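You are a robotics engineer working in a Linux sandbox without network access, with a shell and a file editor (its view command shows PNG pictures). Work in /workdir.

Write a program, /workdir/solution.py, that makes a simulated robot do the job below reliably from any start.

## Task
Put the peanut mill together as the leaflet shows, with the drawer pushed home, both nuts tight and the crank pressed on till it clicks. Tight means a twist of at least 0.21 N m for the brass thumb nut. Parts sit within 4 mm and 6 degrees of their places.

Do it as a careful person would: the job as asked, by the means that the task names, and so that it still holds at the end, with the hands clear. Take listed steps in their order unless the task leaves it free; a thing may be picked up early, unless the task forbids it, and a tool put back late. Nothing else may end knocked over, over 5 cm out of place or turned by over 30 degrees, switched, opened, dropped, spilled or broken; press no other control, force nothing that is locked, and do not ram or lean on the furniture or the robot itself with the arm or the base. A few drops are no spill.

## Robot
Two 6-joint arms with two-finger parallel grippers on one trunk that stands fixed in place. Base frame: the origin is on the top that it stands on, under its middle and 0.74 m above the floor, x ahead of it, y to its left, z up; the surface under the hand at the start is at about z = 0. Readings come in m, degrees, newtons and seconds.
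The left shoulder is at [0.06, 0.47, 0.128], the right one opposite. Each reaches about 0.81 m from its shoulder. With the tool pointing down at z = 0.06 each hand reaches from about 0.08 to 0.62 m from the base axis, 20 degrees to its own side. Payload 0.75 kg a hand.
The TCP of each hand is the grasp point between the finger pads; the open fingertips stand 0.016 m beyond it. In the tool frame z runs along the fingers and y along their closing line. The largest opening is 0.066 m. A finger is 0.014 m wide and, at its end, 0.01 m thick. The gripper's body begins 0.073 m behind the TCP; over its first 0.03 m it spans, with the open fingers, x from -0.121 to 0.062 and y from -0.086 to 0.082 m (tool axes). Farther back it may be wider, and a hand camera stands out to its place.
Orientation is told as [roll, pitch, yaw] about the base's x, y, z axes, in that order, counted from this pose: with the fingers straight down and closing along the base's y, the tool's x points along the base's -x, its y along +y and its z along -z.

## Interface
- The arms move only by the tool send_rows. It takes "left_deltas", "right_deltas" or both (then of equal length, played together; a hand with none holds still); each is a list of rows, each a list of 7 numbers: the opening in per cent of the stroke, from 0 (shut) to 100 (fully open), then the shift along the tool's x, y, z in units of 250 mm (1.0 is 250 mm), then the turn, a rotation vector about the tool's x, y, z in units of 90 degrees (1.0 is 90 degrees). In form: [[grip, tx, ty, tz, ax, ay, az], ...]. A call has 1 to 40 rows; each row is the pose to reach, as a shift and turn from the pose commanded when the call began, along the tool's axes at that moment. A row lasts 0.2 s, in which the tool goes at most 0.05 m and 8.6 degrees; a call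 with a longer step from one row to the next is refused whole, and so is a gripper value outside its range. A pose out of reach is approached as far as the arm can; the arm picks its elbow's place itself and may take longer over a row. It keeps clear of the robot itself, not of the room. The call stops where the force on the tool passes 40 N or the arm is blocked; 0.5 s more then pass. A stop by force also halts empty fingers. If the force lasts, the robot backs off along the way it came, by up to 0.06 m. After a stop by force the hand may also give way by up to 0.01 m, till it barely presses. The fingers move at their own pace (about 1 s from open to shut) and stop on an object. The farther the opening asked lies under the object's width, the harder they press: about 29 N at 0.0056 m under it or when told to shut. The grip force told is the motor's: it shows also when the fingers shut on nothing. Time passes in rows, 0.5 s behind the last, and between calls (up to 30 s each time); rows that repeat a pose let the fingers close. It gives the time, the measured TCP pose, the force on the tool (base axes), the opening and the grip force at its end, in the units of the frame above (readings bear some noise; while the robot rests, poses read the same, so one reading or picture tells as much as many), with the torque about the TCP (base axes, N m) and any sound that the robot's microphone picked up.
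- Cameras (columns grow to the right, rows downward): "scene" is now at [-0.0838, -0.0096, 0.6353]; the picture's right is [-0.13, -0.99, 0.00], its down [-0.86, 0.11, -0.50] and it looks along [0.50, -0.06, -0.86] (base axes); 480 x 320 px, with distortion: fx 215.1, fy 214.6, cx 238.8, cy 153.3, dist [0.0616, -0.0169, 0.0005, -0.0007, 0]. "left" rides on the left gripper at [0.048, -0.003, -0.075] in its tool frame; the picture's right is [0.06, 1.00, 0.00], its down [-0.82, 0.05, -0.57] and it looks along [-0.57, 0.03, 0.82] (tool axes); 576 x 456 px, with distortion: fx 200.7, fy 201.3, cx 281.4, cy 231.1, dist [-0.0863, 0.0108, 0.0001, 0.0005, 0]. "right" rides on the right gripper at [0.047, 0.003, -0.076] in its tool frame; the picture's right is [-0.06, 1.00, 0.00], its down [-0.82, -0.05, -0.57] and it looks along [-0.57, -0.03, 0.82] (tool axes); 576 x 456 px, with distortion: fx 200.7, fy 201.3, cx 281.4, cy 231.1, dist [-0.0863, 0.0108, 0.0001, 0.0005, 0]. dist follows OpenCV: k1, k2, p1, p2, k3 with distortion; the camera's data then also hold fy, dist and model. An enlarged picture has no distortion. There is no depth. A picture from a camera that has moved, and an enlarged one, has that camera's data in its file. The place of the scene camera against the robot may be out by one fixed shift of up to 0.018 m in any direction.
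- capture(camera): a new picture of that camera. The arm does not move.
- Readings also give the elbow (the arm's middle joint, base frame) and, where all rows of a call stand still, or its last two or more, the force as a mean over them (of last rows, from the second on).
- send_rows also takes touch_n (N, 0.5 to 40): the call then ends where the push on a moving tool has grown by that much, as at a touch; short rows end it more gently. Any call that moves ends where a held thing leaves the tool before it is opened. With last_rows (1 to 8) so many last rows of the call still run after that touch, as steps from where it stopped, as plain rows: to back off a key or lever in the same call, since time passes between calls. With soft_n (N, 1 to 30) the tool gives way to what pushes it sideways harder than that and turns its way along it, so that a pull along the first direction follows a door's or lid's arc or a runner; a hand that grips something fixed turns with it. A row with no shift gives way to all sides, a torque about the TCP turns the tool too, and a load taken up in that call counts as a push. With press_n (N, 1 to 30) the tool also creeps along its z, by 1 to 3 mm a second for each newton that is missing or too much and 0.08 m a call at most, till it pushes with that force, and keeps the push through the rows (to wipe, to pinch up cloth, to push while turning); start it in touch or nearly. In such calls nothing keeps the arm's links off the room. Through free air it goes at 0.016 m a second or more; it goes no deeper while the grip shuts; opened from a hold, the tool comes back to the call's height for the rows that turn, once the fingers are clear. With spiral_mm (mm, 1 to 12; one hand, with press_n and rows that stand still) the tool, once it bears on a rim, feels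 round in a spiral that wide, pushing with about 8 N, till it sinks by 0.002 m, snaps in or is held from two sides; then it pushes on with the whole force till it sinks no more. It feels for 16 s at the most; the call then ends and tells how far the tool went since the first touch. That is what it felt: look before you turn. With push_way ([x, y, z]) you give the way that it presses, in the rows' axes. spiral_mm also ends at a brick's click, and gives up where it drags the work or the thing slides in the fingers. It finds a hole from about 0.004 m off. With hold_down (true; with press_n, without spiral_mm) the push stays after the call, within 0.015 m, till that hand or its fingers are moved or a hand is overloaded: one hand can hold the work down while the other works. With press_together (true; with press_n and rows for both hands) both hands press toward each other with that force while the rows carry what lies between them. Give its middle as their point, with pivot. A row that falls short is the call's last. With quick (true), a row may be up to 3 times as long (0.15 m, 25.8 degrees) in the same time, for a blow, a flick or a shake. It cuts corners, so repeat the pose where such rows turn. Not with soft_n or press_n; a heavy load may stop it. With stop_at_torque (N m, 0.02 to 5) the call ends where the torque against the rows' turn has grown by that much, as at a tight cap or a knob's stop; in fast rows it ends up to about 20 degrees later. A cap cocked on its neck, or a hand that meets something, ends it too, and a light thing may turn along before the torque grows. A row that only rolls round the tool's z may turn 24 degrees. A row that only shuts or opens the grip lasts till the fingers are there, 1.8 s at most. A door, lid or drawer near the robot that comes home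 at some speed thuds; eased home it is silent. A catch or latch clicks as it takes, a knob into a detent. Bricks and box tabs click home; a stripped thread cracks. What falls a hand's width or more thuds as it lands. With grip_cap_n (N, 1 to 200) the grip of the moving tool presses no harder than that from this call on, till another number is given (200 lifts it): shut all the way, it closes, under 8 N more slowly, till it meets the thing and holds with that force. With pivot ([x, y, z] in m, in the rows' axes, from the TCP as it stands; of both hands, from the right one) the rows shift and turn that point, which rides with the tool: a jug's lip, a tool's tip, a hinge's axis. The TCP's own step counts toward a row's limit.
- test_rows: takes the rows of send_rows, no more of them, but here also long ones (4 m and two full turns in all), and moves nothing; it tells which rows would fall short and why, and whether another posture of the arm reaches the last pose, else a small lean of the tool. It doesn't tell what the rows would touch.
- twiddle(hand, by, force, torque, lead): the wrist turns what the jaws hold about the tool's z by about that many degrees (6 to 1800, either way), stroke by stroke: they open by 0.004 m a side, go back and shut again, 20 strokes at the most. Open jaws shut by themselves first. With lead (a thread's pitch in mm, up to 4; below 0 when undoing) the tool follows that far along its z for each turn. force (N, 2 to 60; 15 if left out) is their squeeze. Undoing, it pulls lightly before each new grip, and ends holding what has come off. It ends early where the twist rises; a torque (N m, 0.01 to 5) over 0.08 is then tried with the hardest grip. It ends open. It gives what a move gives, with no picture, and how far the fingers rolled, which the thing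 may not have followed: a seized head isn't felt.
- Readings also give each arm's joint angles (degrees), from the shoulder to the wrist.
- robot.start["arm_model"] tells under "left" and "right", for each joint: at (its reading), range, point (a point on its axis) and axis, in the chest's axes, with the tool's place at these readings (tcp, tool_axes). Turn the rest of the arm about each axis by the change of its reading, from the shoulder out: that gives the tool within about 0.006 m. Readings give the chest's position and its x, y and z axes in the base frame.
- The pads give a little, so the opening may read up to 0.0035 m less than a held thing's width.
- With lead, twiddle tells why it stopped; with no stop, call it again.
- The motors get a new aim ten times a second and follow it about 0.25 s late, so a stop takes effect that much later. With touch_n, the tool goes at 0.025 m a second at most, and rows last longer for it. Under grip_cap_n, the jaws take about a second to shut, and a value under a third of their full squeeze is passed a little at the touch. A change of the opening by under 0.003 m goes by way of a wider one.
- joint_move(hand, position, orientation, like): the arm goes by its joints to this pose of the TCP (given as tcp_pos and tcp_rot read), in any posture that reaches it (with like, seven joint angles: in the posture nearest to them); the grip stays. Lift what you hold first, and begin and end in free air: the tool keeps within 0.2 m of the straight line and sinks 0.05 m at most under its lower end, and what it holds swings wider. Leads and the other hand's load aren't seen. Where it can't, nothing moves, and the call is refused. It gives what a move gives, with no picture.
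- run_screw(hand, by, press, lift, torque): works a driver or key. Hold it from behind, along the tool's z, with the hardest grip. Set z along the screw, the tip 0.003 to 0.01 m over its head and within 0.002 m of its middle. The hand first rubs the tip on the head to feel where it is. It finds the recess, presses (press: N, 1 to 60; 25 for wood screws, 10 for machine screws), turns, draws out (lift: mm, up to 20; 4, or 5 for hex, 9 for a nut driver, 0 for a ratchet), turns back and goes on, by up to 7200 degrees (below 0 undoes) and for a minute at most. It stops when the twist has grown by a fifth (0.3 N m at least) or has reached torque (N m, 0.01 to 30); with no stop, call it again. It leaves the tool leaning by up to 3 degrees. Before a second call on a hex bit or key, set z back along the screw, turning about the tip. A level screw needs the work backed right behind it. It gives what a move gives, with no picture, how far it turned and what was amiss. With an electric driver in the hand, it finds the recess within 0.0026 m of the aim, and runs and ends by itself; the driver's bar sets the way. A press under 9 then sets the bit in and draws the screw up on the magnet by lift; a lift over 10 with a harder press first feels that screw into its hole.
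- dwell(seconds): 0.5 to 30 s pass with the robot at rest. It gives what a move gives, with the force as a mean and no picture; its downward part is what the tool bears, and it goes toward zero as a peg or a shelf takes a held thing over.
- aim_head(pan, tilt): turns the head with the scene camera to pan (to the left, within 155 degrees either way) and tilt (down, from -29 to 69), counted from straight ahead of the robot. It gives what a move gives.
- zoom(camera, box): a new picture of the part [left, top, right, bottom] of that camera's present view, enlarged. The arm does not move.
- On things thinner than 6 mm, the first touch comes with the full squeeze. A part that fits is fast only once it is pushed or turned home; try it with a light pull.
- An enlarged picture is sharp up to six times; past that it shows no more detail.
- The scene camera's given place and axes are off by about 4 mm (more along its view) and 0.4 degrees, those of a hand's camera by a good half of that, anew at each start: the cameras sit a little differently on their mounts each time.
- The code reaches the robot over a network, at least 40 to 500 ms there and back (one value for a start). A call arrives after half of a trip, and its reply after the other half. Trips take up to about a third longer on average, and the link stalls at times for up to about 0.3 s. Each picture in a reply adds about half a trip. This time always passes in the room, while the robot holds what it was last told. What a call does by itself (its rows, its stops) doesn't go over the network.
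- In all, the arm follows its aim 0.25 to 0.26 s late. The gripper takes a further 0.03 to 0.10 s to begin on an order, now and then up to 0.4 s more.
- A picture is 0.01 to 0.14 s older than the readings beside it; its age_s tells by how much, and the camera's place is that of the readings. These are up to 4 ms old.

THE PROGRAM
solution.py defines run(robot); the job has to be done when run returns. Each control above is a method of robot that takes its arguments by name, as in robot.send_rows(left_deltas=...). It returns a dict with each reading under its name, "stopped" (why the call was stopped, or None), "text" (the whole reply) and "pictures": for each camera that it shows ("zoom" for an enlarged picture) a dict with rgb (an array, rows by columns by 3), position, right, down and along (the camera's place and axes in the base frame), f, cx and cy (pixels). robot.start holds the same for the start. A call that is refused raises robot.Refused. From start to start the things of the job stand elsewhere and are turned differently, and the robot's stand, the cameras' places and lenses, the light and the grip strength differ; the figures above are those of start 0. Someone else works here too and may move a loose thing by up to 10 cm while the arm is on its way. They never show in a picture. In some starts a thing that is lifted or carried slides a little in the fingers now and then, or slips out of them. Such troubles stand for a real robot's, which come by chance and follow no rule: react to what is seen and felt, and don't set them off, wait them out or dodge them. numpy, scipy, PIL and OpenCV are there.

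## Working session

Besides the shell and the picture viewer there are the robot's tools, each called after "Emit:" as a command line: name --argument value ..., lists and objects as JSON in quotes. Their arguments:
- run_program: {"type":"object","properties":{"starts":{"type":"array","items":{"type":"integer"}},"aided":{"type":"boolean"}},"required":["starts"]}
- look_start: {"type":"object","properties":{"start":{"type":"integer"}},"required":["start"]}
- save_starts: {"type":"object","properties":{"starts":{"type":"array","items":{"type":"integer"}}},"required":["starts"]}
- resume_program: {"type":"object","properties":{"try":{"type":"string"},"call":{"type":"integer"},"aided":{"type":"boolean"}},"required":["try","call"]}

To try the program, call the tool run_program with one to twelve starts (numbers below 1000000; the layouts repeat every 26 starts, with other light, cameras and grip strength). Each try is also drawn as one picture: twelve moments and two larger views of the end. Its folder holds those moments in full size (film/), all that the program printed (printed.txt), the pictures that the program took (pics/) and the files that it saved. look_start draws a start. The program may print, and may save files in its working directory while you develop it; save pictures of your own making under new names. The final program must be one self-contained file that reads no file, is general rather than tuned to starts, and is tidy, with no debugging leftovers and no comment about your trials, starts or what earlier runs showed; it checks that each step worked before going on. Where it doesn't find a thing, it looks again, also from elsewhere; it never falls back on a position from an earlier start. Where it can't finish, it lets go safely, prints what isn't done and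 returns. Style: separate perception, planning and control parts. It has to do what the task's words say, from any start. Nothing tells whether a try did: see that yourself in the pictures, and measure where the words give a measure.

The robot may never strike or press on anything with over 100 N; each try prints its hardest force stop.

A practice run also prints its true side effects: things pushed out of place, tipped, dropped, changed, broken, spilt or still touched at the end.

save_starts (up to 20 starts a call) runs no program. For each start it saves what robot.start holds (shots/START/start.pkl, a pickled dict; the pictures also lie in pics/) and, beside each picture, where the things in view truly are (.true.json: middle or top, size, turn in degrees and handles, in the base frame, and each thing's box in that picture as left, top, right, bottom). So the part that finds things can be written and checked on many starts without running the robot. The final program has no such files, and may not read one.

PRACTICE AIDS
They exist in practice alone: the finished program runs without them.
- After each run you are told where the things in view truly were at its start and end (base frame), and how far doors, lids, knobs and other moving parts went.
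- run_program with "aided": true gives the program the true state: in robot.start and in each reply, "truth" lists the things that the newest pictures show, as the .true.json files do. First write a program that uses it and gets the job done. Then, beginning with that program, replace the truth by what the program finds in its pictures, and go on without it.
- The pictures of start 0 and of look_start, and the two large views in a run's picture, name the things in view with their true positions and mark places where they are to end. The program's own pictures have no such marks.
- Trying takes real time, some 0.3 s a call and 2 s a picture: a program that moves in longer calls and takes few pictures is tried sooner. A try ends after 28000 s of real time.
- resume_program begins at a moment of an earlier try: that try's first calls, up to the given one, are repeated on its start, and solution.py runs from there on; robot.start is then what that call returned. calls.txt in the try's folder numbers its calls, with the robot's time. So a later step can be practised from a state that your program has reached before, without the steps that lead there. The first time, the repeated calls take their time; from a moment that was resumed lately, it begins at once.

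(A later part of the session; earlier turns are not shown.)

```bash
cd /workdir/dev; cat head.py geo.py mat.py solids.py shapes.py
```

```text
"""Put the peanut mill together as its leaflet shows.

Perception fits the outlines of the parts to the pictures and keeps one Kalman filter over the parts,
the cameras and the arms' errors. Planning picks grasps and paths that are in reach and clear of
everything else. Control moves the soft joints with their friction allowed for. The job checks every
step by sight or feel and repeats it where it has not worked.
"""
from dataclasses import dataclass
from functools import cached_property

import cv2
import numpy as np
from scipy.spatial import ConvexHull
from scipy.spatial.transform import Rotation

HANDS = ("left", "right")


class Trouble(Exception):
    """A step did not work."""
# ----------------------------------------------------------------------------
# Geometry
# ----------------------------------------------------------------------------
MM = 0.001
EX, EY, EZ = np.eye(3)
TOOL_DOWN = np.diag([-1.0, 1.0, -1.0])


def vec(*values):
    return np.array(values, float)


def unit(v):
    return v / (np.linalg.norm(v, axis=-1, keepdims=True) + 1e-12)


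def rot(rotvec):
    return Rotation.from_rotvec(np.array(rotvec, float)).as_matrix()


def rotvec_of(matrix):
    return Rotation.from_matrix(matrix).as_rotvec()


def about(axis, degrees):
    return rot(np.asarray(axis, float) * np.radians(degrees))


def rot_between(a, b):
    """The smallest rotation that takes direction a to direction b."""
    axis = np.cross(a, b)
    return rot(unit(axis) * np.arctan2(np.linalg.norm(axis), a @ b))


def wrap(degrees, period=360.0):
    return (degrees + period / 2) % period - period / 2


class Pose:
    """A rigid frame: rotation matrix R and origin p."""

    def __init__(self, p=(0, 0, 0), R=None):
        self.p = np.array(p, float)
        self.R = np.eye(3) if R is None else np.array(R, float)

    def __mul__(self, other):
        return Pose(self.p + self.R @ other.p, self.R @ other.R)

    def __call__(self, points):
        return np.asarray(points, float) @ self.R.T + self.p

    def inv(self):
        return Pose(-self.R.T @ self.p, self.R.T)

    def shifted(self, offset):
        return Pose(self.p + offset, self.R)

    def nudged(self, step):
        """Shift by step[:3] and turn about the own origin by step[3:], both in the outer axes."""
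        return Pose(self.p + step[:3], rot(step[3:]) @ self.R)

    def minus(self, other):
        """The step by which `other` has to be nudged to become this pose."""
        return np.r_[self.p - other.p, rotvec_of(self.R @ other.R.T)]

    @property
    def yaw(self):
        return np.degrees(np.arctan2(self.R[1, 0], self.R[0, 0]))

    @property
    def lean(self):
        return np.degrees(np.arccos(np.clip(self.R[2, 2], -1, 1)))


def upright(p, yaw=0.0):
    return Pose(p, about(EZ, yaw))
# ----------------------------------------------------------------------------
# Perception: materials
# ----------------------------------------------------------------------------
TONE_FLOOR = 18.0
UNKNOWN, FINGER, GROUND, IRON, WALNUT, BEECH, BRASS, RED, STEEL, CHROME = range(10)

# The ground is a tray or the table. Shiny and unknown materials have no colour of their own.
COLOURS = {GROUND: [(185, 180, 160), (160, 120, 75)], IRON: [(55, 55, 56)], WALNUT: [(140, 85, 48)],
           BEECH: [(150, 110, 70)], BRASS: [(170, 130, 35)], RED: [(175, 50, 42)], STEEL: [(150, 150, 146)]}


def contrast_table():
    """For each pair of materials the direction in which the tone changes between them, or zeros."""
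    table = np.zeros((10, 10, 3))
    tones = {material: np.log(np.array(colours) + TONE_FLOOR) for material, colours in COLOURS.items()}
    for a in tones:
        for b in tones:
            changes = tones[a] - tones[b]
            if IRON not in (a, b):
                changes -= changes.mean(1, keepdims=True)
            way = unit(unit(changes).sum(0))
            if np.all(changes @ way > 0.25):
                table[a, b] = way
    return table


CONTRAST = contrast_table()


def colour_masks(tones):
    """Where a picture of the table (logarithms of red, green, blue) has the colour of each material."""
    warm, yellow, light = tones[..., 0] - tones[..., 1], tones[..., 1] - tones[..., 2], tones.mean(-1)
    grey = (np.abs(warm - 0.03) < 0.12) & (np.abs(yellow - 0.07) < 0.14)
    wood = (warm > 0.13) & (warm < 0.5) & (yellow > 0.18) & (yellow < 0.58)
    table, tray = np.median(light[wood]) if wood.any() else np.median(light), np.percentile(light, 92)
    masks = np.ones((10, *light.shape), np.float32)
    masks[IRON] = grey & (light < table - 0.12)
    masks[STEEL] = grey & (light > table - 0.3) & ((light < tray - 0.1) | (yellow < 0.08))
    masks[CHROME] = 0.4 * ((warm < 0.45) & (yellow < 0.5) & (light > table - 0.4) & (light < tray - 0.08)) * (1 + 1.5 * grey)
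    masks[WALNUT] = masks[BEECH] = wood
    masks[BRASS] = (yellow > 0.5) & (warm < 0.5)
    masks[RED] = (warm > 0.55) & (yellow < 0.3)
    return masks
# ----------------------------------------------------------------------------
# Perception: solids that can be ray-cast and outlined
# ----------------------------------------------------------------------------
class Block:
    """A convex solid given by its corners (mm)."""

    def __init__(self, corners, material, lines=()):
        self.corners = np.array(corners, float) * MM
        self.material = material
        self.lines = [(self.corners[a], self.corners[b]) for a, b in lines]
        self.planes = np.unique(np.round(ConvexHull(self.corners).equations, 7), axis=0)

    def hit(self, origin, rays):
        """Distance along each ray to the surface (inf for a miss), and the face that is met."""
        slope = rays @ self.planes[:, :3].T
        height = self.planes[:, :3] @ origin + self.planes[:, 3]
        t = -height / np.where(np.abs(slope) < 1e-12, 1e-12, slope)
        entries = np.where(slope < 0, t, -np.inf)
        enter, leave = entries.max(1), np.where(slope >= 0, t, np.inf).min(1)
        return np.where((enter < leave) & (enter > 0), enter, np.inf), entries.argmax(1)

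    def outline(self, eye, count):
        """Points on the edges, with their tangents."""
        for a, b in self.lines:
            n = count(np.linalg.norm(b - a))
            yield a + np.outer((np.arange(n) + 0.5) / n, b - a), np.tile(unit(b - a), (n, 1))

    def cloud(self, spacing):
        """Points on the faces of the solid's bounding box."""
        low, high = self.corners.min(0), self.corners.max(0)
        ticks = [np.linspace(a, b, int((b - a) / spacing) + 2) for a, b in zip(low, high)]
        grid = np.stack(np.meshgrid(*ticks), -1).reshape(-1, 3)
        return grid[np.any((grid == low) | (grid == high), 1)]

    def distance(self, points):
        """A lower bound of each point's distance from the solid, negative inside it."""
        return (points @ self.planes[:, :3].T + self.planes[:, 3]).max(1)


def box(x, y, z, material, tracked=True):
    corners = [(a, b, c) for a in x for b in y for c in z]
    lines = [(i, i | bit) for i in range(8) for bit in (1, 2, 4) if not i & bit]
    return Block(corners, material, lines if tracked else ())


class Lathe:
    """A solid of revolution given by a profile of (radius, height) pairs (mm)."""

    def __init__(self, profile, material, at=(0, 0, 0), axes=None, rims=None, sides=None):
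        self.profile = np.array(profile, float) * MM
        self.material = material
        self.frame = Pose(vec(*at) * MM, axes)
        self.rims = range(len(profile)) if rims is None else rims
        self.sides = range(len(profile) - 1) if sides is None else sides

    def hit(self, origin, rays):
        o, d = self.frame.inv()(origin), rays @ self.frame.R
        best, face = np.full(len(d), np.inf), np.zeros(len(d), int)
        dz = np.where(np.abs(d[:, 2]) < 1e-9, 1e-9, d[:, 2])
        flat, inward, offset = d[:, 0] ** 2 + d[:, 1] ** 2, d[:, :2] @ o[:2], o[:2] @ o[:2]
        for k, ((r0, z0), (r1, z1)) in enumerate(zip(self.profile[:-1], self.profile[1:])):
            if abs(z1 - z0) < 1e-7:
                t = (z0 - o[2]) / dz
                r2 = offset + 2 * t * inward + t * t * flat
                roots = [(t, (r2 >= min(r0, r1) ** 2) & (r2 <= max(r0, r1) ** 2))]
            else:
                slope = (r1 - r0) / (z1 - z0)
                r_eye = r0 + slope * (o[2] - z0)
                a = flat - (slope * dz) ** 2 + 1e-14
                b = inward - r_eye * slope * dz
                disc = b * b - a * (offset - r_eye ** 2)
                roots = []
                for sign in (-1, 1):
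                    t = (-b + sign * np.sqrt(np.abs(disc))) / a
                    z = o[2] + t * dz
                    roots.append((t, (disc >= 0) & (z >= min(z0, z1)) & (z <= max(z0, z1))))
            for t, valid in roots:
                nearer = valid & (t > 0) & (t < best)
                best[nearer], face[nearer] = t[nearer], k
        return best, face

    def outline(self, eye, count):
        for r, z in self.profile[list(self.rims)]:
            if r > 1e-4:
                n = count(2 * np.pi * r)
                angle = (np.arange(n) + 0.5) * 2 * np.pi / n
                c, s = np.cos(angle), np.sin(angle)
                yield self.frame(np.c_[r * c, r * s, np.full(n, z)]), np.c_[-s, c, 0 * s] @ self.frame.R.T
        e = self.frame.inv()(eye)
        for k in self.sides:
            (r0, z0), (r1, z1) = self.profile[k:k + 2]
            if abs(z1 - z0) < 1.5 * MM:
                continue
            cosine = (r0 + (r1 - r0) / (z1 - z0) * (e[2] - z0)) / (np.hypot(*e[:2]) + 1e-9)
            if abs(cosine) < 0.98:
                for sign in (-1, 1):
                    angle = np.arctan2(e[1], e[0]) + sign * np.arccos(cosine)
                    out = vec(np.cos(angle), np.sin(angle), 0)
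                    a, b = self.frame(out * r0 + EZ * z0), self.frame(out * r1 + EZ * z1)
                    n = count(np.linalg.norm(b - a))
                    yield a + np.outer((np.arange(n) + 0.5) / n, b - a), np.tile(unit(b - a), (n, 1))

    def cloud(self, spacing):
        circles = []
        for a, b in zip(self.profile[:-1], self.profile[1:]):
            for r, z in np.linspace(a, b, int(np.linalg.norm(b - a) / spacing) + 2):
                angle = np.linspace(0, 2 * np.pi, int(2 * np.pi * r / spacing) + 4, endpoint=False)
                circles.append(np.c_[r * np.cos(angle), r * np.sin(angle), np.full(len(angle), z)])
        return self.frame(np.concatenate(circles))


class Thing:
    """Solids at a pose."""

    def __init__(self, solids, pose):
        self.solids, self.pose = solids, pose

    def at(self, pose):
        return Thing(self.solids, pose)

    def cloud(self, spacing):
        return self.pose(np.concatenate([solid.cloud(spacing) for solid in self.solids]))


def cast(eye, rays, things):
    """For each ray the distance to the first surface, that surface's number and its material."""
    depth, surface = np.full(len(rays), np.inf), np.full(len(rays), -1)
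    material = np.full(len(rays), GROUND)
    number = 0
    for thing in things:
        origin, local = thing.pose.inv()(eye), rays @ thing.pose.R
        for solid in thing.solids:
            t, face = solid.hit(origin, local)
            nearer = t < depth
            depth[nearer], surface[nearer] = t[nearer], number + face[nearer]
            material[nearer] = solid.material
            number += 100
    return depth, surface, material
# ----------------------------------------------------------------------------
# Perception: the shapes of the mill's parts (mm)
# ----------------------------------------------------------------------------
# The mill's frame lies on the table under the centre pin; the drawer goes in along +x.
STUD_Y = 82.0
BODY = [box((-89.4, 69.2), (-109.4, 109.4), (2, 13.3), IRON),
        box((-55, 56.9), (-98, 98), (60.8, 73.8), WALNUT),
        Lathe([(34, 74.2), (34, 81.1), (28.8, 81.1), (28.8, 74.2)], IRON),
        Lathe([(4, 74), (4, 123), (2, 125.2), (0, 125.2)], CHROME, rims=(1,), sides=(0,))]
for side in (-1, 1):
    BODY += [box((-54.1, 54.3), (side * 42, side * 96), (13.3, 60.8), WALNUT),
             Lathe([(9.85, 74.2), (9.85, 96), (0, 96)], IRON, (0, side * STUD_Y, 0)),
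             Lathe([(4, 96), (4, 108), (3, 110), (0, 110)], CHROME, (0, side * STUD_Y, 0), rims=(1, 2), sides=(0,))]

# A part's frame lies in the middle of its underside; the drawer's lies at the back of its front board.
ALONG_MINUS_X = np.array([[0, 0, -1], [0, 1, 0], [1, 0, 0]])
DRAWER = [box((-7.6, 0), (-47, 47), (0, 45), BEECH),
          box((0, 97), (36.6, 40), (0, 39.7), BEECH), box((0, 97), (-40, -36.6), (0, 39.7), BEECH),
          box((93.6, 97), (-40, 40), (0, 39.7), BEECH), box((0, 97), (-39, 39), (0, 3), BEECH, tracked=False),
          box((0, 3.4), (-39, 39), (0, 39.7), BEECH, tracked=False),
          Lathe([(4.7, 0), (4.7, 10.7), (9.6, 14.5), (9.6, 23), (8.1, 24.5), (0, 24.5)], BRASS, (-7.6, 0, 26.2),
                ALONG_MINUS_X, rims=(2, 3))]
RING = [Lathe([(28, 0), (28, 22), (19.4, 22), (19.4, 0), (28, 0)], IRON, rims=(0, 1, 2), sides=(0,))]
SPINDLE = [Lathe([(0, 0), (17.3, 0), (17.3, 4), (9, 26), (9, 102), (6, 102), (6, 116.5), (4.5, 118), (0, 118)],
                 CHROME, rims=(1, 4, 6), sides=(2, 3, 5))]
HOPPER = [box((-28, 28), (-95, 95), (0, 4), STEEL),
          Lathe([(23.1, 4), (45, 44.8), (45, 54.8), (42, 54.8), (42, 44.8), (20.2, 4.1), (0, 4.1)], STEEL,
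                rims=(2, 3, 5), sides=(0, 1))]
HOPPER += [Lathe([(4.9, 4), (4.9, 4.1), (0, 4.1)], UNKNOWN, (0, side * 82, 0), rims=(1,), sides=())
           for side in (-1, 1)]
COVER = [Lathe([(10, 0), (41, 0), (41, 6), (47, 6), (47, 10), (15, 10), (15, 26), (10, 26), (10, 0)], RED,
               rims=(3, 4, 5, 6, 7), sides=(3, 5))]
NUT = [Lathe([(4.3, 0), (9, 0), (9, 6.5), (13.8, 6.5), (13.8, 18), (4.3, 18), (4.3, 0)], BRASS,
             rims=(3, 4, 5), sides=(3,))]
CRANK = [Lathe([(0, 0), (12.9, 0), (12.9, 19.3), (11.9, 20.3), (0, 20.3)], IRON, rims=(1, 2), sides=(1,)),
         box((-7.4, 7.4), (-77.5, 0), (13.8, 19.5), IRON),
         Lathe([(5.7, 19.5), (7.3, 28.8), (13, 42), (12.7, 49), (10, 53), (0, 54)], WALNUT, (0, -70.2, 0),
               rims=(2, 3, 4), sides=(0, 1, 2))]


@dataclass
class Shape:
    """A part's solids and what a search needs: a round mark on it, and the turn after which it looks the same."""
    solids: list
    mark: list
    mark_at: np.ndarray
    period: float
    stands_at: float = 4 * MM


COLLAR_MARK = [BODY[2], box((-50, 50), (-50, 50), (60.8, 73.8), WALNUT, tracked=False)]
KNOB_MARK = [Lathe([(0, 18), (8, 18), (9.5, 23), (9.5, 29), (8, 34), (0, 35)], BRASS, rims=(2, 3), sides=())]
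SHAPES = {"body": Shape(BODY, COLLAR_MARK, vec(0, 0, 0), 360, 0.0),
          "drawer": Shape(DRAWER, KNOB_MARK, vec(-26 * MM, 0, 0), 360),
          "ring": Shape(RING, RING, vec(0, 0, 0), 0),
          "spindle": Shape(SPINDLE, SPINDLE, vec(0, 0, 0), 0),
          "hopper": Shape(HOPPER, HOPPER[1:2], vec(0, 0, 0), 180),
          "near nut": Shape(NUT, NUT, vec(0, 0, 0), 0),
          "far nut": Shape(NUT, NUT, vec(0, 0, 0), 0),
          "cover": Shape(COVER, COVER, vec(0, 0, 0), 0),
          "crank": Shape(CRANK, CRANK[:1], vec(0, 0, 0), 360)}


def fingertips(gap):
    """The outlines of a hand's fingers as its own camera sees them, in the tool's frame."""
    corners = [(-1.75, 0.3, 16.8), (7.9, 0.3, 16.8), (-1.75, 3.6, 16.8), (7.9, 3.6, 16.8),
               (-11.1, 2.3, -15), (14.8, 2.3, -15), (-11.1, 15.5, -15), (14.8, 15.5, -15)]
    return [Block([(x, side * (gap / MM / 2 + y), z) for x, y, z in corners], IRON, [(0, 1), (0, 4), (3, 7)])
            for side in (-1, 1)]


def gripper(gap):
    """The room that a hand takes up, in the tool's frame; the two fingers come first."""
    slices = [((-3, 9), (-0.3, 4.6), 17.5), ((-13, 16.5), (1.3, 17), -15), ((-28, 28), (4, 30), -48),
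              ((-21, 21), (6, 30), -70)]
    fingers = [Block([(x, side * (gap / MM / 2 + y), z) for xs, ys, z in slices for x in xs for y in ys], FINGER)
               for side in (-1, 1)]
    return fingers + HAND_BODY


HAND_BODY = [box((-21, 21), (-86, 86), (-100, -70), FINGER), box((21, 58), (-22, 22), (-105, -66), FINGER),
             box((-45, -21), (-25, 25), (-130, -80), FINGER), box((-121, -45), (-28, 28), (-135, -86), FINGER),
             box((-35, 35), (-35, 35), (-220, -100), FINGER)]

# The robot's fixed parts: the camera's pole at the origin and the foot of an arm under its shoulder.
POLE = [Lathe([(48, 0), (48, 43), (44, 45), (44, 57), (32, 60), (32, 102), (20, 104), (20, 300)], FINGER)]
ARM_FOOT = [Lathe([(115, 0), (115, 15), (70, 20), (70, 85), (55, 90), (55, 170)], FINGER)]
```

```bash
cd /workdir/dev; cat edges.py search.py belief.py sight.py
```

```text
# ----------------------------------------------------------------------------
# Perception: fitting the outlines of known shapes to pictures
# ----------------------------------------------------------------------------
PIXEL_ORIGIN = -0.5
EDGE_STEP = 0.08
EDGE_NOISE = 2.5


class View:
    """A picture with its camera; `pose` takes camera axes (right, down, along) to the working frame."""

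    def __init__(self, picture, camera=None):
        self.rgb = np.asarray(picture["rgb"])[:, :, :3]
        self.camera = camera
        axes = np.c_[picture["right"], picture["down"], picture["along"]]
        self.pose = Pose(picture["position"], Rotation.from_matrix(axes).as_matrix())
        self.f = vec(picture["f"], picture.get("fy", picture["f"]))
        self.centre = vec(picture["cx"], picture["cy"])
        self.dist = np.array(picture.get("dist", np.zeros(5)), float)
        self.size = vec(self.rgb.shape[1], self.rgb.shape[0])
        self._blurred = {}

    def tones(self, sigma):
        """The blurred logarithm of the colours, in which edges do not depend on the light."""
        sigma = round(sigma, 1)
        if sigma not in self._blurred:
            smooth = cv2.GaussianBlur(self.rgb.astype(np.float32), (0, 0), sigma)
            self._blurred[sigma] = np.log(smooth + TONE_FLOOR)
        return self._blurred[sigma]

    @cached_property
    def masks(self):
        return colour_masks(self.tones(1.0))

    def has_colour(self, uv, materials):
        """How well the picture has the materials' colours at these places."""
        column, row = np.moveaxis(np.clip(np.round(uv), 0, self.size - 1).astype(int), -1, 0)
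        return self.masks[materials, row, column]

    def project(self, points):
        c = (np.asarray(points) - self.pose.p) @ self.pose.R
        xy = c[..., :2] / np.maximum(c[..., 2:], 1e-3)
        if self.dist.any():
            k1, k2, p1, p2 = self.dist[:4]
            x, y = xy[..., 0], xy[..., 1]
            r2 = np.minimum(x * x + y * y, 6.0)
            gain = 1 + k1 * r2 + k2 * r2 * r2
            xy = np.stack([x * gain + 2 * p1 * x * y + p2 * (r2 + 2 * x * x),
                           y * gain + p1 * (r2 + 2 * y * y) + 2 * p2 * x * y], -1)
        return xy * self.f + self.centre + PIXEL_ORIGIN

    def rays(self, uv):
        K = np.array([[self.f[0], 0, self.centre[0]], [0, self.f[1], self.centre[1]], [0, 0, 1]])
        points = (np.asarray(uv, float) - PIXEL_ORIGIN).reshape(-1, 1, 2)
        xy = cv2.undistortPoints(points, K, self.dist).reshape(-1, 2)
        return unit(np.c_[xy, np.ones(len(xy))] @ self.pose.R.T)

    def shows(self, points, margin=3):
        uv = self.project(points)
        ahead = (np.asarray(points) - self.pose.p) @ self.pose.R[:, 2] > 0.015
        return ahead & np.all((uv > margin) & (uv < self.size - 1 - margin), -1)

    def sample(self, uv, sigma):
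        shape = uv.shape[:-1]
        flat = uv.reshape(-1, 2).astype(np.float32)
        padded = np.zeros((-(-len(flat) // 1024) * 1024, 2), np.float32)
        padded[:len(flat)] = flat
        values = cv2.remap(self.tones(sigma), padded.reshape(-1, 1024, 2), None, cv2.INTER_LINEAR,
                           borderMode=cv2.BORDER_REPLICATE)
        return values.reshape(-1, 3)[:len(flat)].reshape(*shape, 3)


class Outline:
    """The edges of a thing that a view should show, each with the change of tone expected across it."""

    def __init__(self, view, thing, others=()):
        eye = view.pose.p
        pixel = max(np.linalg.norm(thing.pose.p - eye), 0.06) / view.f[0]
        spacing = np.clip(2.5 * MM / pixel, 2.5, 6.0)
        pieces = [piece for solid in thing.solids for piece in solid.outline(
            thing.pose.inv()(eye), lambda length: int(np.clip(length / (pixel * spacing), 3, 90)))]
        local = np.concatenate([p for p, _ in pieces])
        tangents = np.concatenate([t for _, t in pieces])
        self.index = np.flatnonzero(view.shows(thing.pose(local)))
        local, tangents = local[self.index], tangents[self.index]
        points, along = thing.pose(local), tangents @ thing.pose.R.T
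        sight = points - eye
        distance = np.linalg.norm(sight, axis=1)
        across = np.cross(unit(sight), along)
        broad = np.linalg.norm(across, axis=1) > 0.2
        across = unit(across) * (distance * 1.0 / view.f[0])[:, None]
        things = [thing, *others]
        depth_a, surface_a, material_a = cast(eye, unit(sight + across), things)
        depth_b, surface_b, material_b = cast(eye, unit(sight - across), things)
        near, far = np.minimum(depth_a, depth_b) - distance, np.maximum(depth_a, depth_b) - distance
        keep = (broad & (surface_a != surface_b) & (far > -2.5 * MM) & (np.abs(near) < 20 * MM)
                & (material_a != FINGER) & (material_b != FINGER))
        material_a, material_b = material_a[keep], material_b[keep]
        self.view, self.index = view, self.index[keep]
        self.local, self.tangents = local[keep], tangents[keep]
        self.across = across[keep] @ thing.pose.R
        self.change = CONTRAST[material_a, material_b]
        self.signed = np.linalg.norm(self.change, axis=1) > 0
        self.weight = np.where(material_a == material_b, 0.4, 1.0)

    def __len__(self):
        return len(self.local)

    def in_picture(self, pose):
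        """Pixel places and unit normals of the edge points for the thing at `pose`."""
        uv = self.view.project(pose(self.local))
        along = unit(self.view.project(pose(self.local + 1e-4 * self.tangents)) - uv)
        normal = np.c_[-along[:, 1], along[:, 0]]
        side = self.view.project(pose(self.local + self.across)) - uv
        return uv, normal * np.sign(np.sum(normal * side, 1))[:, None]

    def strength(self, step):
        """How well steps of tone (points, ..., 3) look like these edges."""
        extra = (slice(None),) + (None,) * (step.ndim - 2)
        size = np.linalg.norm(step, axis=-1)
        match = np.sum(step * self.change[extra], -1)
        return np.where(self.signed[extra], np.maximum(match, 0), size)

    def peaks(self, pose, reach, stride):
        """All edges that cross the normals within reach: the offsets (pixels) and strengths, zero between them."""
        uv, normal = self.in_picture(pose)
        sigma = max(0.8, stride)
        offsets = np.arange(-reach - 2 * stride, reach + 2.01 * stride, stride)
        along = np.c_[-normal[:, 1], normal[:, 0]] * 1.5
        places = uv[:, None] + normal[:, None] * offsets[None, :, None]
        levels = np.exp(sum(self.view.sample(places + k * along[:, None], sigma) for k in (-1, 0, 1)) / 3)
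        slope = (levels[:, 2:] - levels[:, :-2]) / (2 * stride) * max(sigma, 1.2) * 2.5
        steep = np.linalg.norm(slope, axis=2)
        left, middle, right = steep[:, :-2], steep[:, 1:-1], steep[:, 2:]
        value = self.strength(slope / levels[:, 1:-1])[:, 1:-1] * (middle >= left) * (middle >= right)
        bend = np.minimum(left - 2 * middle + right, -1e-6)
        return offsets[2:-2] + stride * np.clip(0.5 * (left - right) / bend, -0.5, 0.5), value

    def search(self, pose, reach):
        """The offset along each normal to the likeliest edge within reach, and its strength."""
        offsets, value = self.peaks(pose, reach, max(0.5, reach / 14))
        merit = value / (value + EDGE_STEP) * np.exp(-0.5 * (offsets / (0.8 * reach)) ** 2)
        pick = (np.arange(len(self)), merit.argmax(1))
        return offsets[pick], value[pick]

    def jacobian(self, pose):
        """Change of the points' pixel places along their normals for each of the six nudges of the pose."""
        points, (uv, normal) = pose(self.local), self.in_picture(pose)
        shift = np.stack([np.sum((self.view.project(points + 1e-5 * axis) - uv) * normal, 1) for axis in np.eye(3)], 1)
        return np.c_[shift, np.cross(points - pose.p, shift)] / 1e-5


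class Fit:
    """A fitted pose, the share of its edges that the pictures confirm, and its covariance."""

    def __init__(self, pose, support, count, covariance):
        self.pose, self.support, self.count, self.covariance = pose, support, count, covariance


def certainty(value):
    return value ** 2 / (value ** 2 + EDGE_STEP ** 2)


def fit_pose(view, thing, prior, others, reaches, start=None):
    """Refine a thing's pose against the view; `prior` is the 6 x 6 covariance about thing.pose."""
    pose = thing.pose if start is None else start
    stiffness = np.linalg.inv(prior)
    for reach in reaches:
        outline = Outline(view, thing.at(pose), others)
        if len(outline) < 3:
            return Fit(pose, 0.0, 0, prior)
        offsets, value = outline.search(pose, reach)
        J, weights = outline.jacobian(pose), outline.weight * certainty(value)
        step, drift = np.zeros(6), pose.minus(thing.pose)
        damping = stiffness * max(0, (reach / 3) ** 2 - 1)
        for scale in (1.0, 0.6, 0.4, 0.3, 0.25, 0.25):
            width = max(reach * scale, 0.6)
            w = weights / (1 + ((offsets - J @ step) / width) ** 2) ** 2 / EDGE_NOISE ** 2
            information = (J.T * w) @ J + stiffness
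            step = np.linalg.solve(information + damping, J.T @ (w * offsets) - stiffness @ drift)
        pose = pose.nudged(step)
    support = np.sum(weights * (np.abs(offsets - J @ step) < 1.3)) / np.sum(outline.weight)
    return Fit(pose, support, len(outline), np.linalg.inv(information))


def spread(shift, lean, spin):
    """A pose covariance from deviations in mm (one or three) and degrees (about level axes and z)."""
    return np.diag(np.r_[np.ones(3) * shift * MM, np.radians([lean, lean, spin])] ** 2)


def edge_scores(outline, pose, steps, blur, limit=160):
    """How well the picture shows the outline for each of the nudges `steps` of `pose`."""
    view = outline.view
    some = np.unique(np.linspace(0, len(outline) - 1, limit).astype(int))
    turns = Rotation.from_rotvec(steps[:, 3:]).as_matrix()
    origins = pose.p + steps[:, :3]
    arms, across = outline.local[some] @ pose.R.T, outline.across[some] @ pose.R.T
    points = np.einsum("kij,nj->nki", turns, arms) + origins
    uv = view.project(points)
    normal = unit(view.project(points + np.einsum("kij,nj->nki", turns, across)) - uv) * blur * 1.3
    step = view.sample(uv + normal, blur) - view.sample(uv - normal, blur)
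    size = np.where(outline.signed[some, None], np.maximum(np.einsum("nkc,nc->nk", step, outline.change[some]), 0),
                    0.7 * np.linalg.norm(step, axis=2))
    return outline.weight[some] @ (size / (size + 2 * EDGE_STEP)) / outline.weight[some].sum()


def narrow_down(score, J, prior, pixels, middle):
    """The nudges that score best: drawn widely at first, then ever closer to the best ones so far."""
    random = np.random.default_rng(0)
    metric, stiffness = J.T @ J / len(J), np.linalg.inv(prior)
    best, count = np.zeros((1, 6)), 1500
    while pixels > 1.0 or len(best) == 1:
        root = np.linalg.cholesky(np.linalg.inv(metric * 4 / pixels ** 2 + stiffness / 1.5))
        steps = np.r_[best, np.resize(best, (count, 6)) + random.standard_normal((count, 6)) @ root.T]
        scores = score(steps, pixels) - 0.002 * np.sum((steps - middle) @ stiffness * (steps - middle), 1)
        best, count, pixels = steps[np.argsort(-scores)[:40]], 800, 0.65 * pixels
    return best


def better_alignment(view, thing, prior, others, pose, reach=12, stride=0.5):
    """The pose near by at which the most points of the outline lie on some edge."""
    outline = Outline(view, thing.at(pose), others)
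    if len(outline) < 8:
        return pose
    merit = (certainty(outline.peaks(pose, reach, stride)[1]) * outline.weight[:, None]).astype(np.float32)
    some = np.unique(np.linspace(0, len(outline) - 1, 400).astype(int))
    merit, J = np.pad(merit[some], ((0, 0), (8, 8))), outline.jacobian(pose)[some]

    def score(steps, pixels):
        width = max(0.9, pixels / 5) / stride
        soft = np.max([np.roll(merit, k, 1) * np.exp(-0.5 * (k / width) ** 2) for k in range(-7, 8)], 0)
        column = np.clip(np.round((J @ steps.T + reach) / stride).astype(int) + 8, 0, merit.shape[1] - 1)
        return np.take_along_axis(soft, column, 1).sum(0) / outline.weight[some].sum()

    return pose.nudged(narrow_down(score, J, prior, 7.0, thing.pose.minus(pose))[0])


def hunt_pose(view, thing, prior, others):
    """Like fit_pose, for a pose that may be far out."""
    outline, start = Outline(view, thing, others), thing.pose
    if len(outline) < 8:
        return Fit(start, 0.0, 0, prior)
    J = outline.jacobian(start)
    pixels = np.sqrt(np.trace(J.T @ J @ prior) / len(J))
    starts = [start]
    if pixels > 4:
        steps = narrow_down(lambda steps, width: edge_scores(outline, start, steps, float(np.clip(width / 6, 1.5, 9))),
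                            J, prior, 4 * pixels, 0.0)
        starts.append(fit_pose(view, thing, prior, others, (7, 4), start.nudged(steps[0])).pose)
    starts += [better_alignment(view, thing, prior, others, pose) for pose in starts]
    fits = [fit_pose(view, thing, prior, others, (4, 2), pose) for pose in starts]
    return fit_pose(view, thing, prior, others, (2, 2), max(fits, key=lambda fit: fit.support).pose)
# ----------------------------------------------------------------------------
# Perception: searching the table for a part
# ----------------------------------------------------------------------------
GRID, TILE = 3 * MM, 30
ON_THE_TABLE = spread((4, 4, 2.5), 0.5, 5)


def level_steps(ticks):
    grid = np.stack(np.meshgrid(ticks, ticks, indexing="ij"), -1).reshape(-1, 2)
    return np.pad(grid, ((0, 0), (0, 4)))


def visible_surface(view, thing, others=(), side=12):
    """Points of the thing that the view shows, and their materials."""
    uv = view.project(thing.cloud(15 * MM))
    ticks = [np.linspace(a, b, side + 2)[1:-1] for a, b in zip(uv.min(0), uv.max(0))]
    rays = view.rays(np.stack(np.meshgrid(*ticks), -1).reshape(-1, 2))
    depth, _, material = cast(view.pose.p, rays, [thing])
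    seen = depth < cast(view.pose.p, rays, others)[0]
    return view.pose.p + rays[seen] * depth[seen, None], material[seen]


def likeness(view, thing, steps, blur):
    """How well the picture has the colours and the edges of the thing, for each of its level shifts."""
    points, materials = visible_surface(view, thing)
    scores = np.zeros(len(steps))
    if len(points) >= 8:
        colour = view.has_colour(view.project(points + steps[:, None, :3]), materials).mean(1)
        likely = colour > 0.25
        outline = Outline(view, thing) if likely.any() else ()
        if len(outline) >= 6:
            scores[likely] = colour[likely] * edge_scores(outline, thing.pose, steps[likely], blur, limit=70)
    return scores


def likely_spots(view, solids, area, height, count):
    """The places within the area (two corners) where the picture looks most like the round solids."""
    low, high = area
    tiles = np.ceil((high - low) / (GRID * TILE)).astype(int)
    steps = level_steps((np.arange(TILE) - (TILE - 1) / 2) * GRID)
    scores = np.zeros(tiles * TILE, np.float32)
    for i, j in np.ndindex(*tiles):
        middle = np.r_[low + (vec(i, j) + 0.5) * GRID * TILE, height]
        tile = likeness(view, Thing(solids, Pose(middle)), steps, 1.5)
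        scores[i * TILE:(i + 1) * TILE, j * TILE:(j + 1) * TILE] = tile.reshape(TILE, TILE)
    peaks = np.argwhere((scores == cv2.dilate(scores, np.ones((7, 7)))) & (scores > 0.03))
    peaks = sorted(peaks, key=lambda peak: -scores[tuple(peak)])
    spots = [np.r_[low + (peak + 0.5) * GRID, height] for peak in peaks]
    return [spot for spot in spots if np.all(spot[:2] < high)][:count]


def best_turn(view, shape, spot):
    """The part's likeliest pose with its round mark at the spot."""
    steps, best = level_steps(np.arange(-2, 3) * 2.5 * MM), (-1.0, None)
    for yaw in np.arange(0, shape.period, 7.5):
        pose = upright(spot, yaw) * Pose(-shape.mark_at)
        scores = likeness(view, Thing(shape.solids, pose), steps, 2.0)
        if scores.max() > best[0]:
            best = scores.max(), pose.nudged(steps[scores.argmax()])
    return best[1]


def colour_match(view, thing, others):
    points, materials = visible_surface(view, thing, others, side=26)
    return float(view.has_colour(view.project(points), materials).mean()) if len(points) else 0.0


def search_table(view, shape, area, others):
    """Candidates (merit, pose) for a part that stands upright within the area, the best first."""
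    found = []
    for spot in likely_spots(view, shape.mark, area, shape.stands_at, 4 if shape.period else 8):
        pose = best_turn(view, shape, spot) if shape.period else Pose(spot)
        fit = fit_pose(view, Thing(shape.solids, pose), ON_THE_TABLE, others, reaches=(5, 3, 2, 2))
        found.append((fit.support * colour_match(view, Thing(shape.solids, fit.pose), others), fit.pose))
    return sorted(found, key=lambda pair: -pair[0])
# ----------------------------------------------------------------------------
# Perception: what is known of the parts, the cameras and the arms
# ----------------------------------------------------------------------------
JOINT_OFFSETS = np.radians([0.7, 0.7, 0.8, 2.0, 1.5, 4.0])
JOINT_PLAY = np.radians(0.2)
MODEL_ERROR = spread(0.15, 0.12, 0.12)


class Belief:
    """A Kalman filter in which every entry has six numbers.

    Parts and cameras are nudges of a pose in their parent's frame (the base, a hand or the mill).
    Each arm has the lasting offsets of its joints, and their play, which changes as they move.
    """

    def __init__(self, chains, angles):
        self.chains, self.angles = chains, dict(angles)
        self.slots, self.nominal, self.parent = {}, {}, {}
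        self.x, self.P = np.zeros(0), np.zeros((0, 0))
        for hand in HANDS:
            self._restart(hand + " offsets", np.diag(JOINT_OFFSETS ** 2))
            self._restart(hand + " play", np.eye(6) * JOINT_PLAY ** 2)

    def _restart(self, name, covariance):
        if name not in self.slots:
            self.slots[name] = slice(len(self.x), len(self.x) + 6)
            self.x, self.P = np.pad(self.x, (0, 6)), np.pad(self.P, (0, 6))
        slot = self.slots[name]
        self.x[slot] = self.P[slot, :] = self.P[:, slot] = 0
        self.P[slot, slot] = covariance

    def put(self, name, pose, covariance, parent=None):
        """Know a thing anew; its pose and covariance are given in the base frame."""
        frame = Pose() if parent is None else self.pose(parent)
        turn = np.kron(np.eye(2), frame.R.T)
        self.nominal[name], self.parent[name] = frame.inv() * pose, parent
        self._restart(name, turn @ covariance @ turn.T)

    def loosen(self, name, covariance):
        """Allow for a thing having moved in its parent's frame."""
        parent = self.parent[name]
        turn = np.eye(6) if parent is None else np.kron(np.eye(2), self.pose(parent).R.T)
        self.P[self.slots[name], self.slots[name]] += turn @ covariance @ turn.T

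    def forget(self, name):
        self.nominal.pop(name, None)
        self.parent.pop(name, None)

    def knows(self, name):
        return name in self.nominal

    def read_joints(self, hand, angles):
        kept = np.exp(-np.abs(angles - self.angles[hand]) / 0.15)
        slot = self.slots[hand + " play"]
        self.x[slot] *= kept
        self.P[slot, :] *= kept[:, None]
        self.P[:, slot] *= kept
        self.P[slot, slot] += np.diag(1 - kept ** 2) * JOINT_PLAY ** 2
        self.angles[hand] = angles

    def joint_error(self, hand, x=None):
        x = self.x if x is None else x
        return x[self.slots[hand + " offsets"]] + x[self.slots[hand + " play"]]

    def pose(self, name, x=None):
        x = self.x if x is None else x
        if name in HANDS:
            return self.chains[name].forward(self.angles[name] + self.joint_error(name, x))
        local = self.nominal[name].nudged(x[self.slots[name]])
        return local if self.parent[name] is None else self.pose(self.parent[name], x) * local

    def _entries(self, name):
        if name in HANDS:
            return {name + " offsets", name + " play"}
        return set() if name is None else {name} | self._entries(self.parent[name])

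    def sensitivity(self, name, observer):
        """How the thing seems to be nudged, seen from the observer, for a change of each number."""
        pose, place = self.pose(name), self.pose(observer)
        H = np.zeros((6, len(self.x)))
        for entry in self._entries(name) ^ self._entries(observer):
            for k in range(self.slots[entry].start, self.slots[entry].stop):
                x = self.x.copy()
                x[k] += 1e-5
                H[:, k] = (place * self.pose(observer, x).inv() * self.pose(name, x)).minus(pose) / 1e-5
        return H

    def doubt(self, name, observer):
        """The covariance of the thing's pose as seen from the observer."""
        H = self.sensitivity(name, observer)
        return H @ self.P @ H.T + MODEL_ERROR

    def absorb(self, name, observer, fit):
        """Take in a fit that was made with doubt(name, observer) as its prior."""
        H = self.sensitivity(name, observer)
        prior = H @ self.P @ H.T + MODEL_ERROR
        gain = self.P @ H.T @ np.linalg.inv(prior)
        self.x = self.x + gain @ fit.pose.minus(self.pose(name))
        self.P = self.P - gain @ (prior - fit.covariance) @ gain.T
        self.P = (self.P + self.P.T) / 2
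# ----------------------------------------------------------------------------
# Perception: taking pictures and measuring the parts in them
# ----------------------------------------------------------------------------
SURE, LIKELY = 0.68, 0.5
TABLE_HALVES = {"left": (vec(-0.04, -0.06), vec(0.35, 0.42)), "right": (vec(-0.04, -0.42), vec(0.35, 0.06))}


class Sight:
    def __init__(self, link):
        self.link, self.belief = link, link.belief
        self.lenses = {camera: View(picture) for camera, picture in link.robot.start["pictures"].items()}
        self.belief.put("scene camera", self.lenses["scene"].pose, spread(9, 0.45, 0.45))
        for hand in HANDS:
            self.belief.put(hand + " camera", self.lenses[hand].pose, spread(2.3, 0.25, 0.25), hand)

    def thing(self, name):
        solids = gripper(self.link.gap(name)) if name in HANDS else SHAPES[name].solids
        return Thing(solids, self.belief.pose(name))

    def things(self, *without):
        names = [name for name in SHAPES if self.belief.knows(name)] + list(HANDS)
        return [self.thing(name) for name in names if name not in without]

    def picture(self, camera, points, margin=0.0):
        """An enlarged picture that shows the points, with that margin (m) around them."""
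        lens = self.lenses[camera]
        lens.pose = self.belief.pose(camera + " camera")
        around = np.concatenate([points + margin * way for way in (*np.eye(3), *-np.eye(3))])
        uv = np.clip(lens.project(around), 0, lens.size)
        low, high = uv.min(0), uv.max(0)
        half = lens.size / 2 * np.clip(np.max((high - low) / lens.size), 1 / 6, 0.95)
        middle = np.clip((low + high) / 2, half, lens.size - half)
        reply = self.link.call("zoom", camera=camera, box=[float(v) for v in (*(middle - half), *(middle + half))])
        view = View(reply["pictures"]["zoom"], camera + " camera")
        if camera in HANDS:
            tool = view.pose * self.belief.nominal[view.camera].inv()
            angles = self.link.chains[camera].inverse(tool, self.belief.angles[camera])
            if angles is not None:
                self.belief.read_joints(camera, angles)
        view.pose = self.belief.pose(view.camera)
        return view

    def measure(self, view, name, slack=None):
        """Fit a thing in the view and take that in. If it is not where it should be, allow it `slack`.

        A hand stands for its own fingers. Returns whether the thing was seen.
        """
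        view.pose = self.belief.pose(view.camera)
        thing = Thing(fingertips(self.link.gap(name)), self.belief.pose(name)) if name in HANDS else self.thing(name)
        others, prior = self.things(name), self.belief.doubt(name, view.camera)
        fit, moved = hunt_pose(view, thing, prior, others), False
        if fit.support < SURE and slack is not None:
            wide = hunt_pose(view, thing, prior + slack, others)
            if wide.support > fit.support + 0.08:
                fit, moved = wide, True
        if fit.support < LIKELY or fit.count < 20:
            return False
        if moved:
            self.belief.loosen(name, slack)
        self.belief.absorb(name, view.camera, fit)
        return True

    def survey(self, area):
        low, high = area
        corners = [(x, y, z) for x in (low[0], high[0]) for y in (low[1], high[1]) for z in (0, 0.06)]
        return self.picture("scene", np.array(corners))

    def find(self, view, name, area):
        """Search the area of the table for a part and take in where it stands. Returns whether it was found."""
        view.pose = self.belief.pose(view.camera)
        shape, others = SHAPES[name], self.things(name)
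        taken = [self.belief.pose(other).p for other in SHAPES if other != name and self.belief.knows(other)]
        for merit, pose in search_table(view, shape, area, others):
            if merit > LIKELY and all(np.linalg.norm(pose.p - place) > 22 * MM for place in taken):
                standing = upright(np.r_[pose.p[:2], shape.stands_at], pose.yaw)
                self.belief.put(name, standing, spread((15, 15, 0.5 if name == "body" else 2), 0.15, 5))
                if self.measure(view, name):
                    return True
        self.belief.forget(name)
        return False
```

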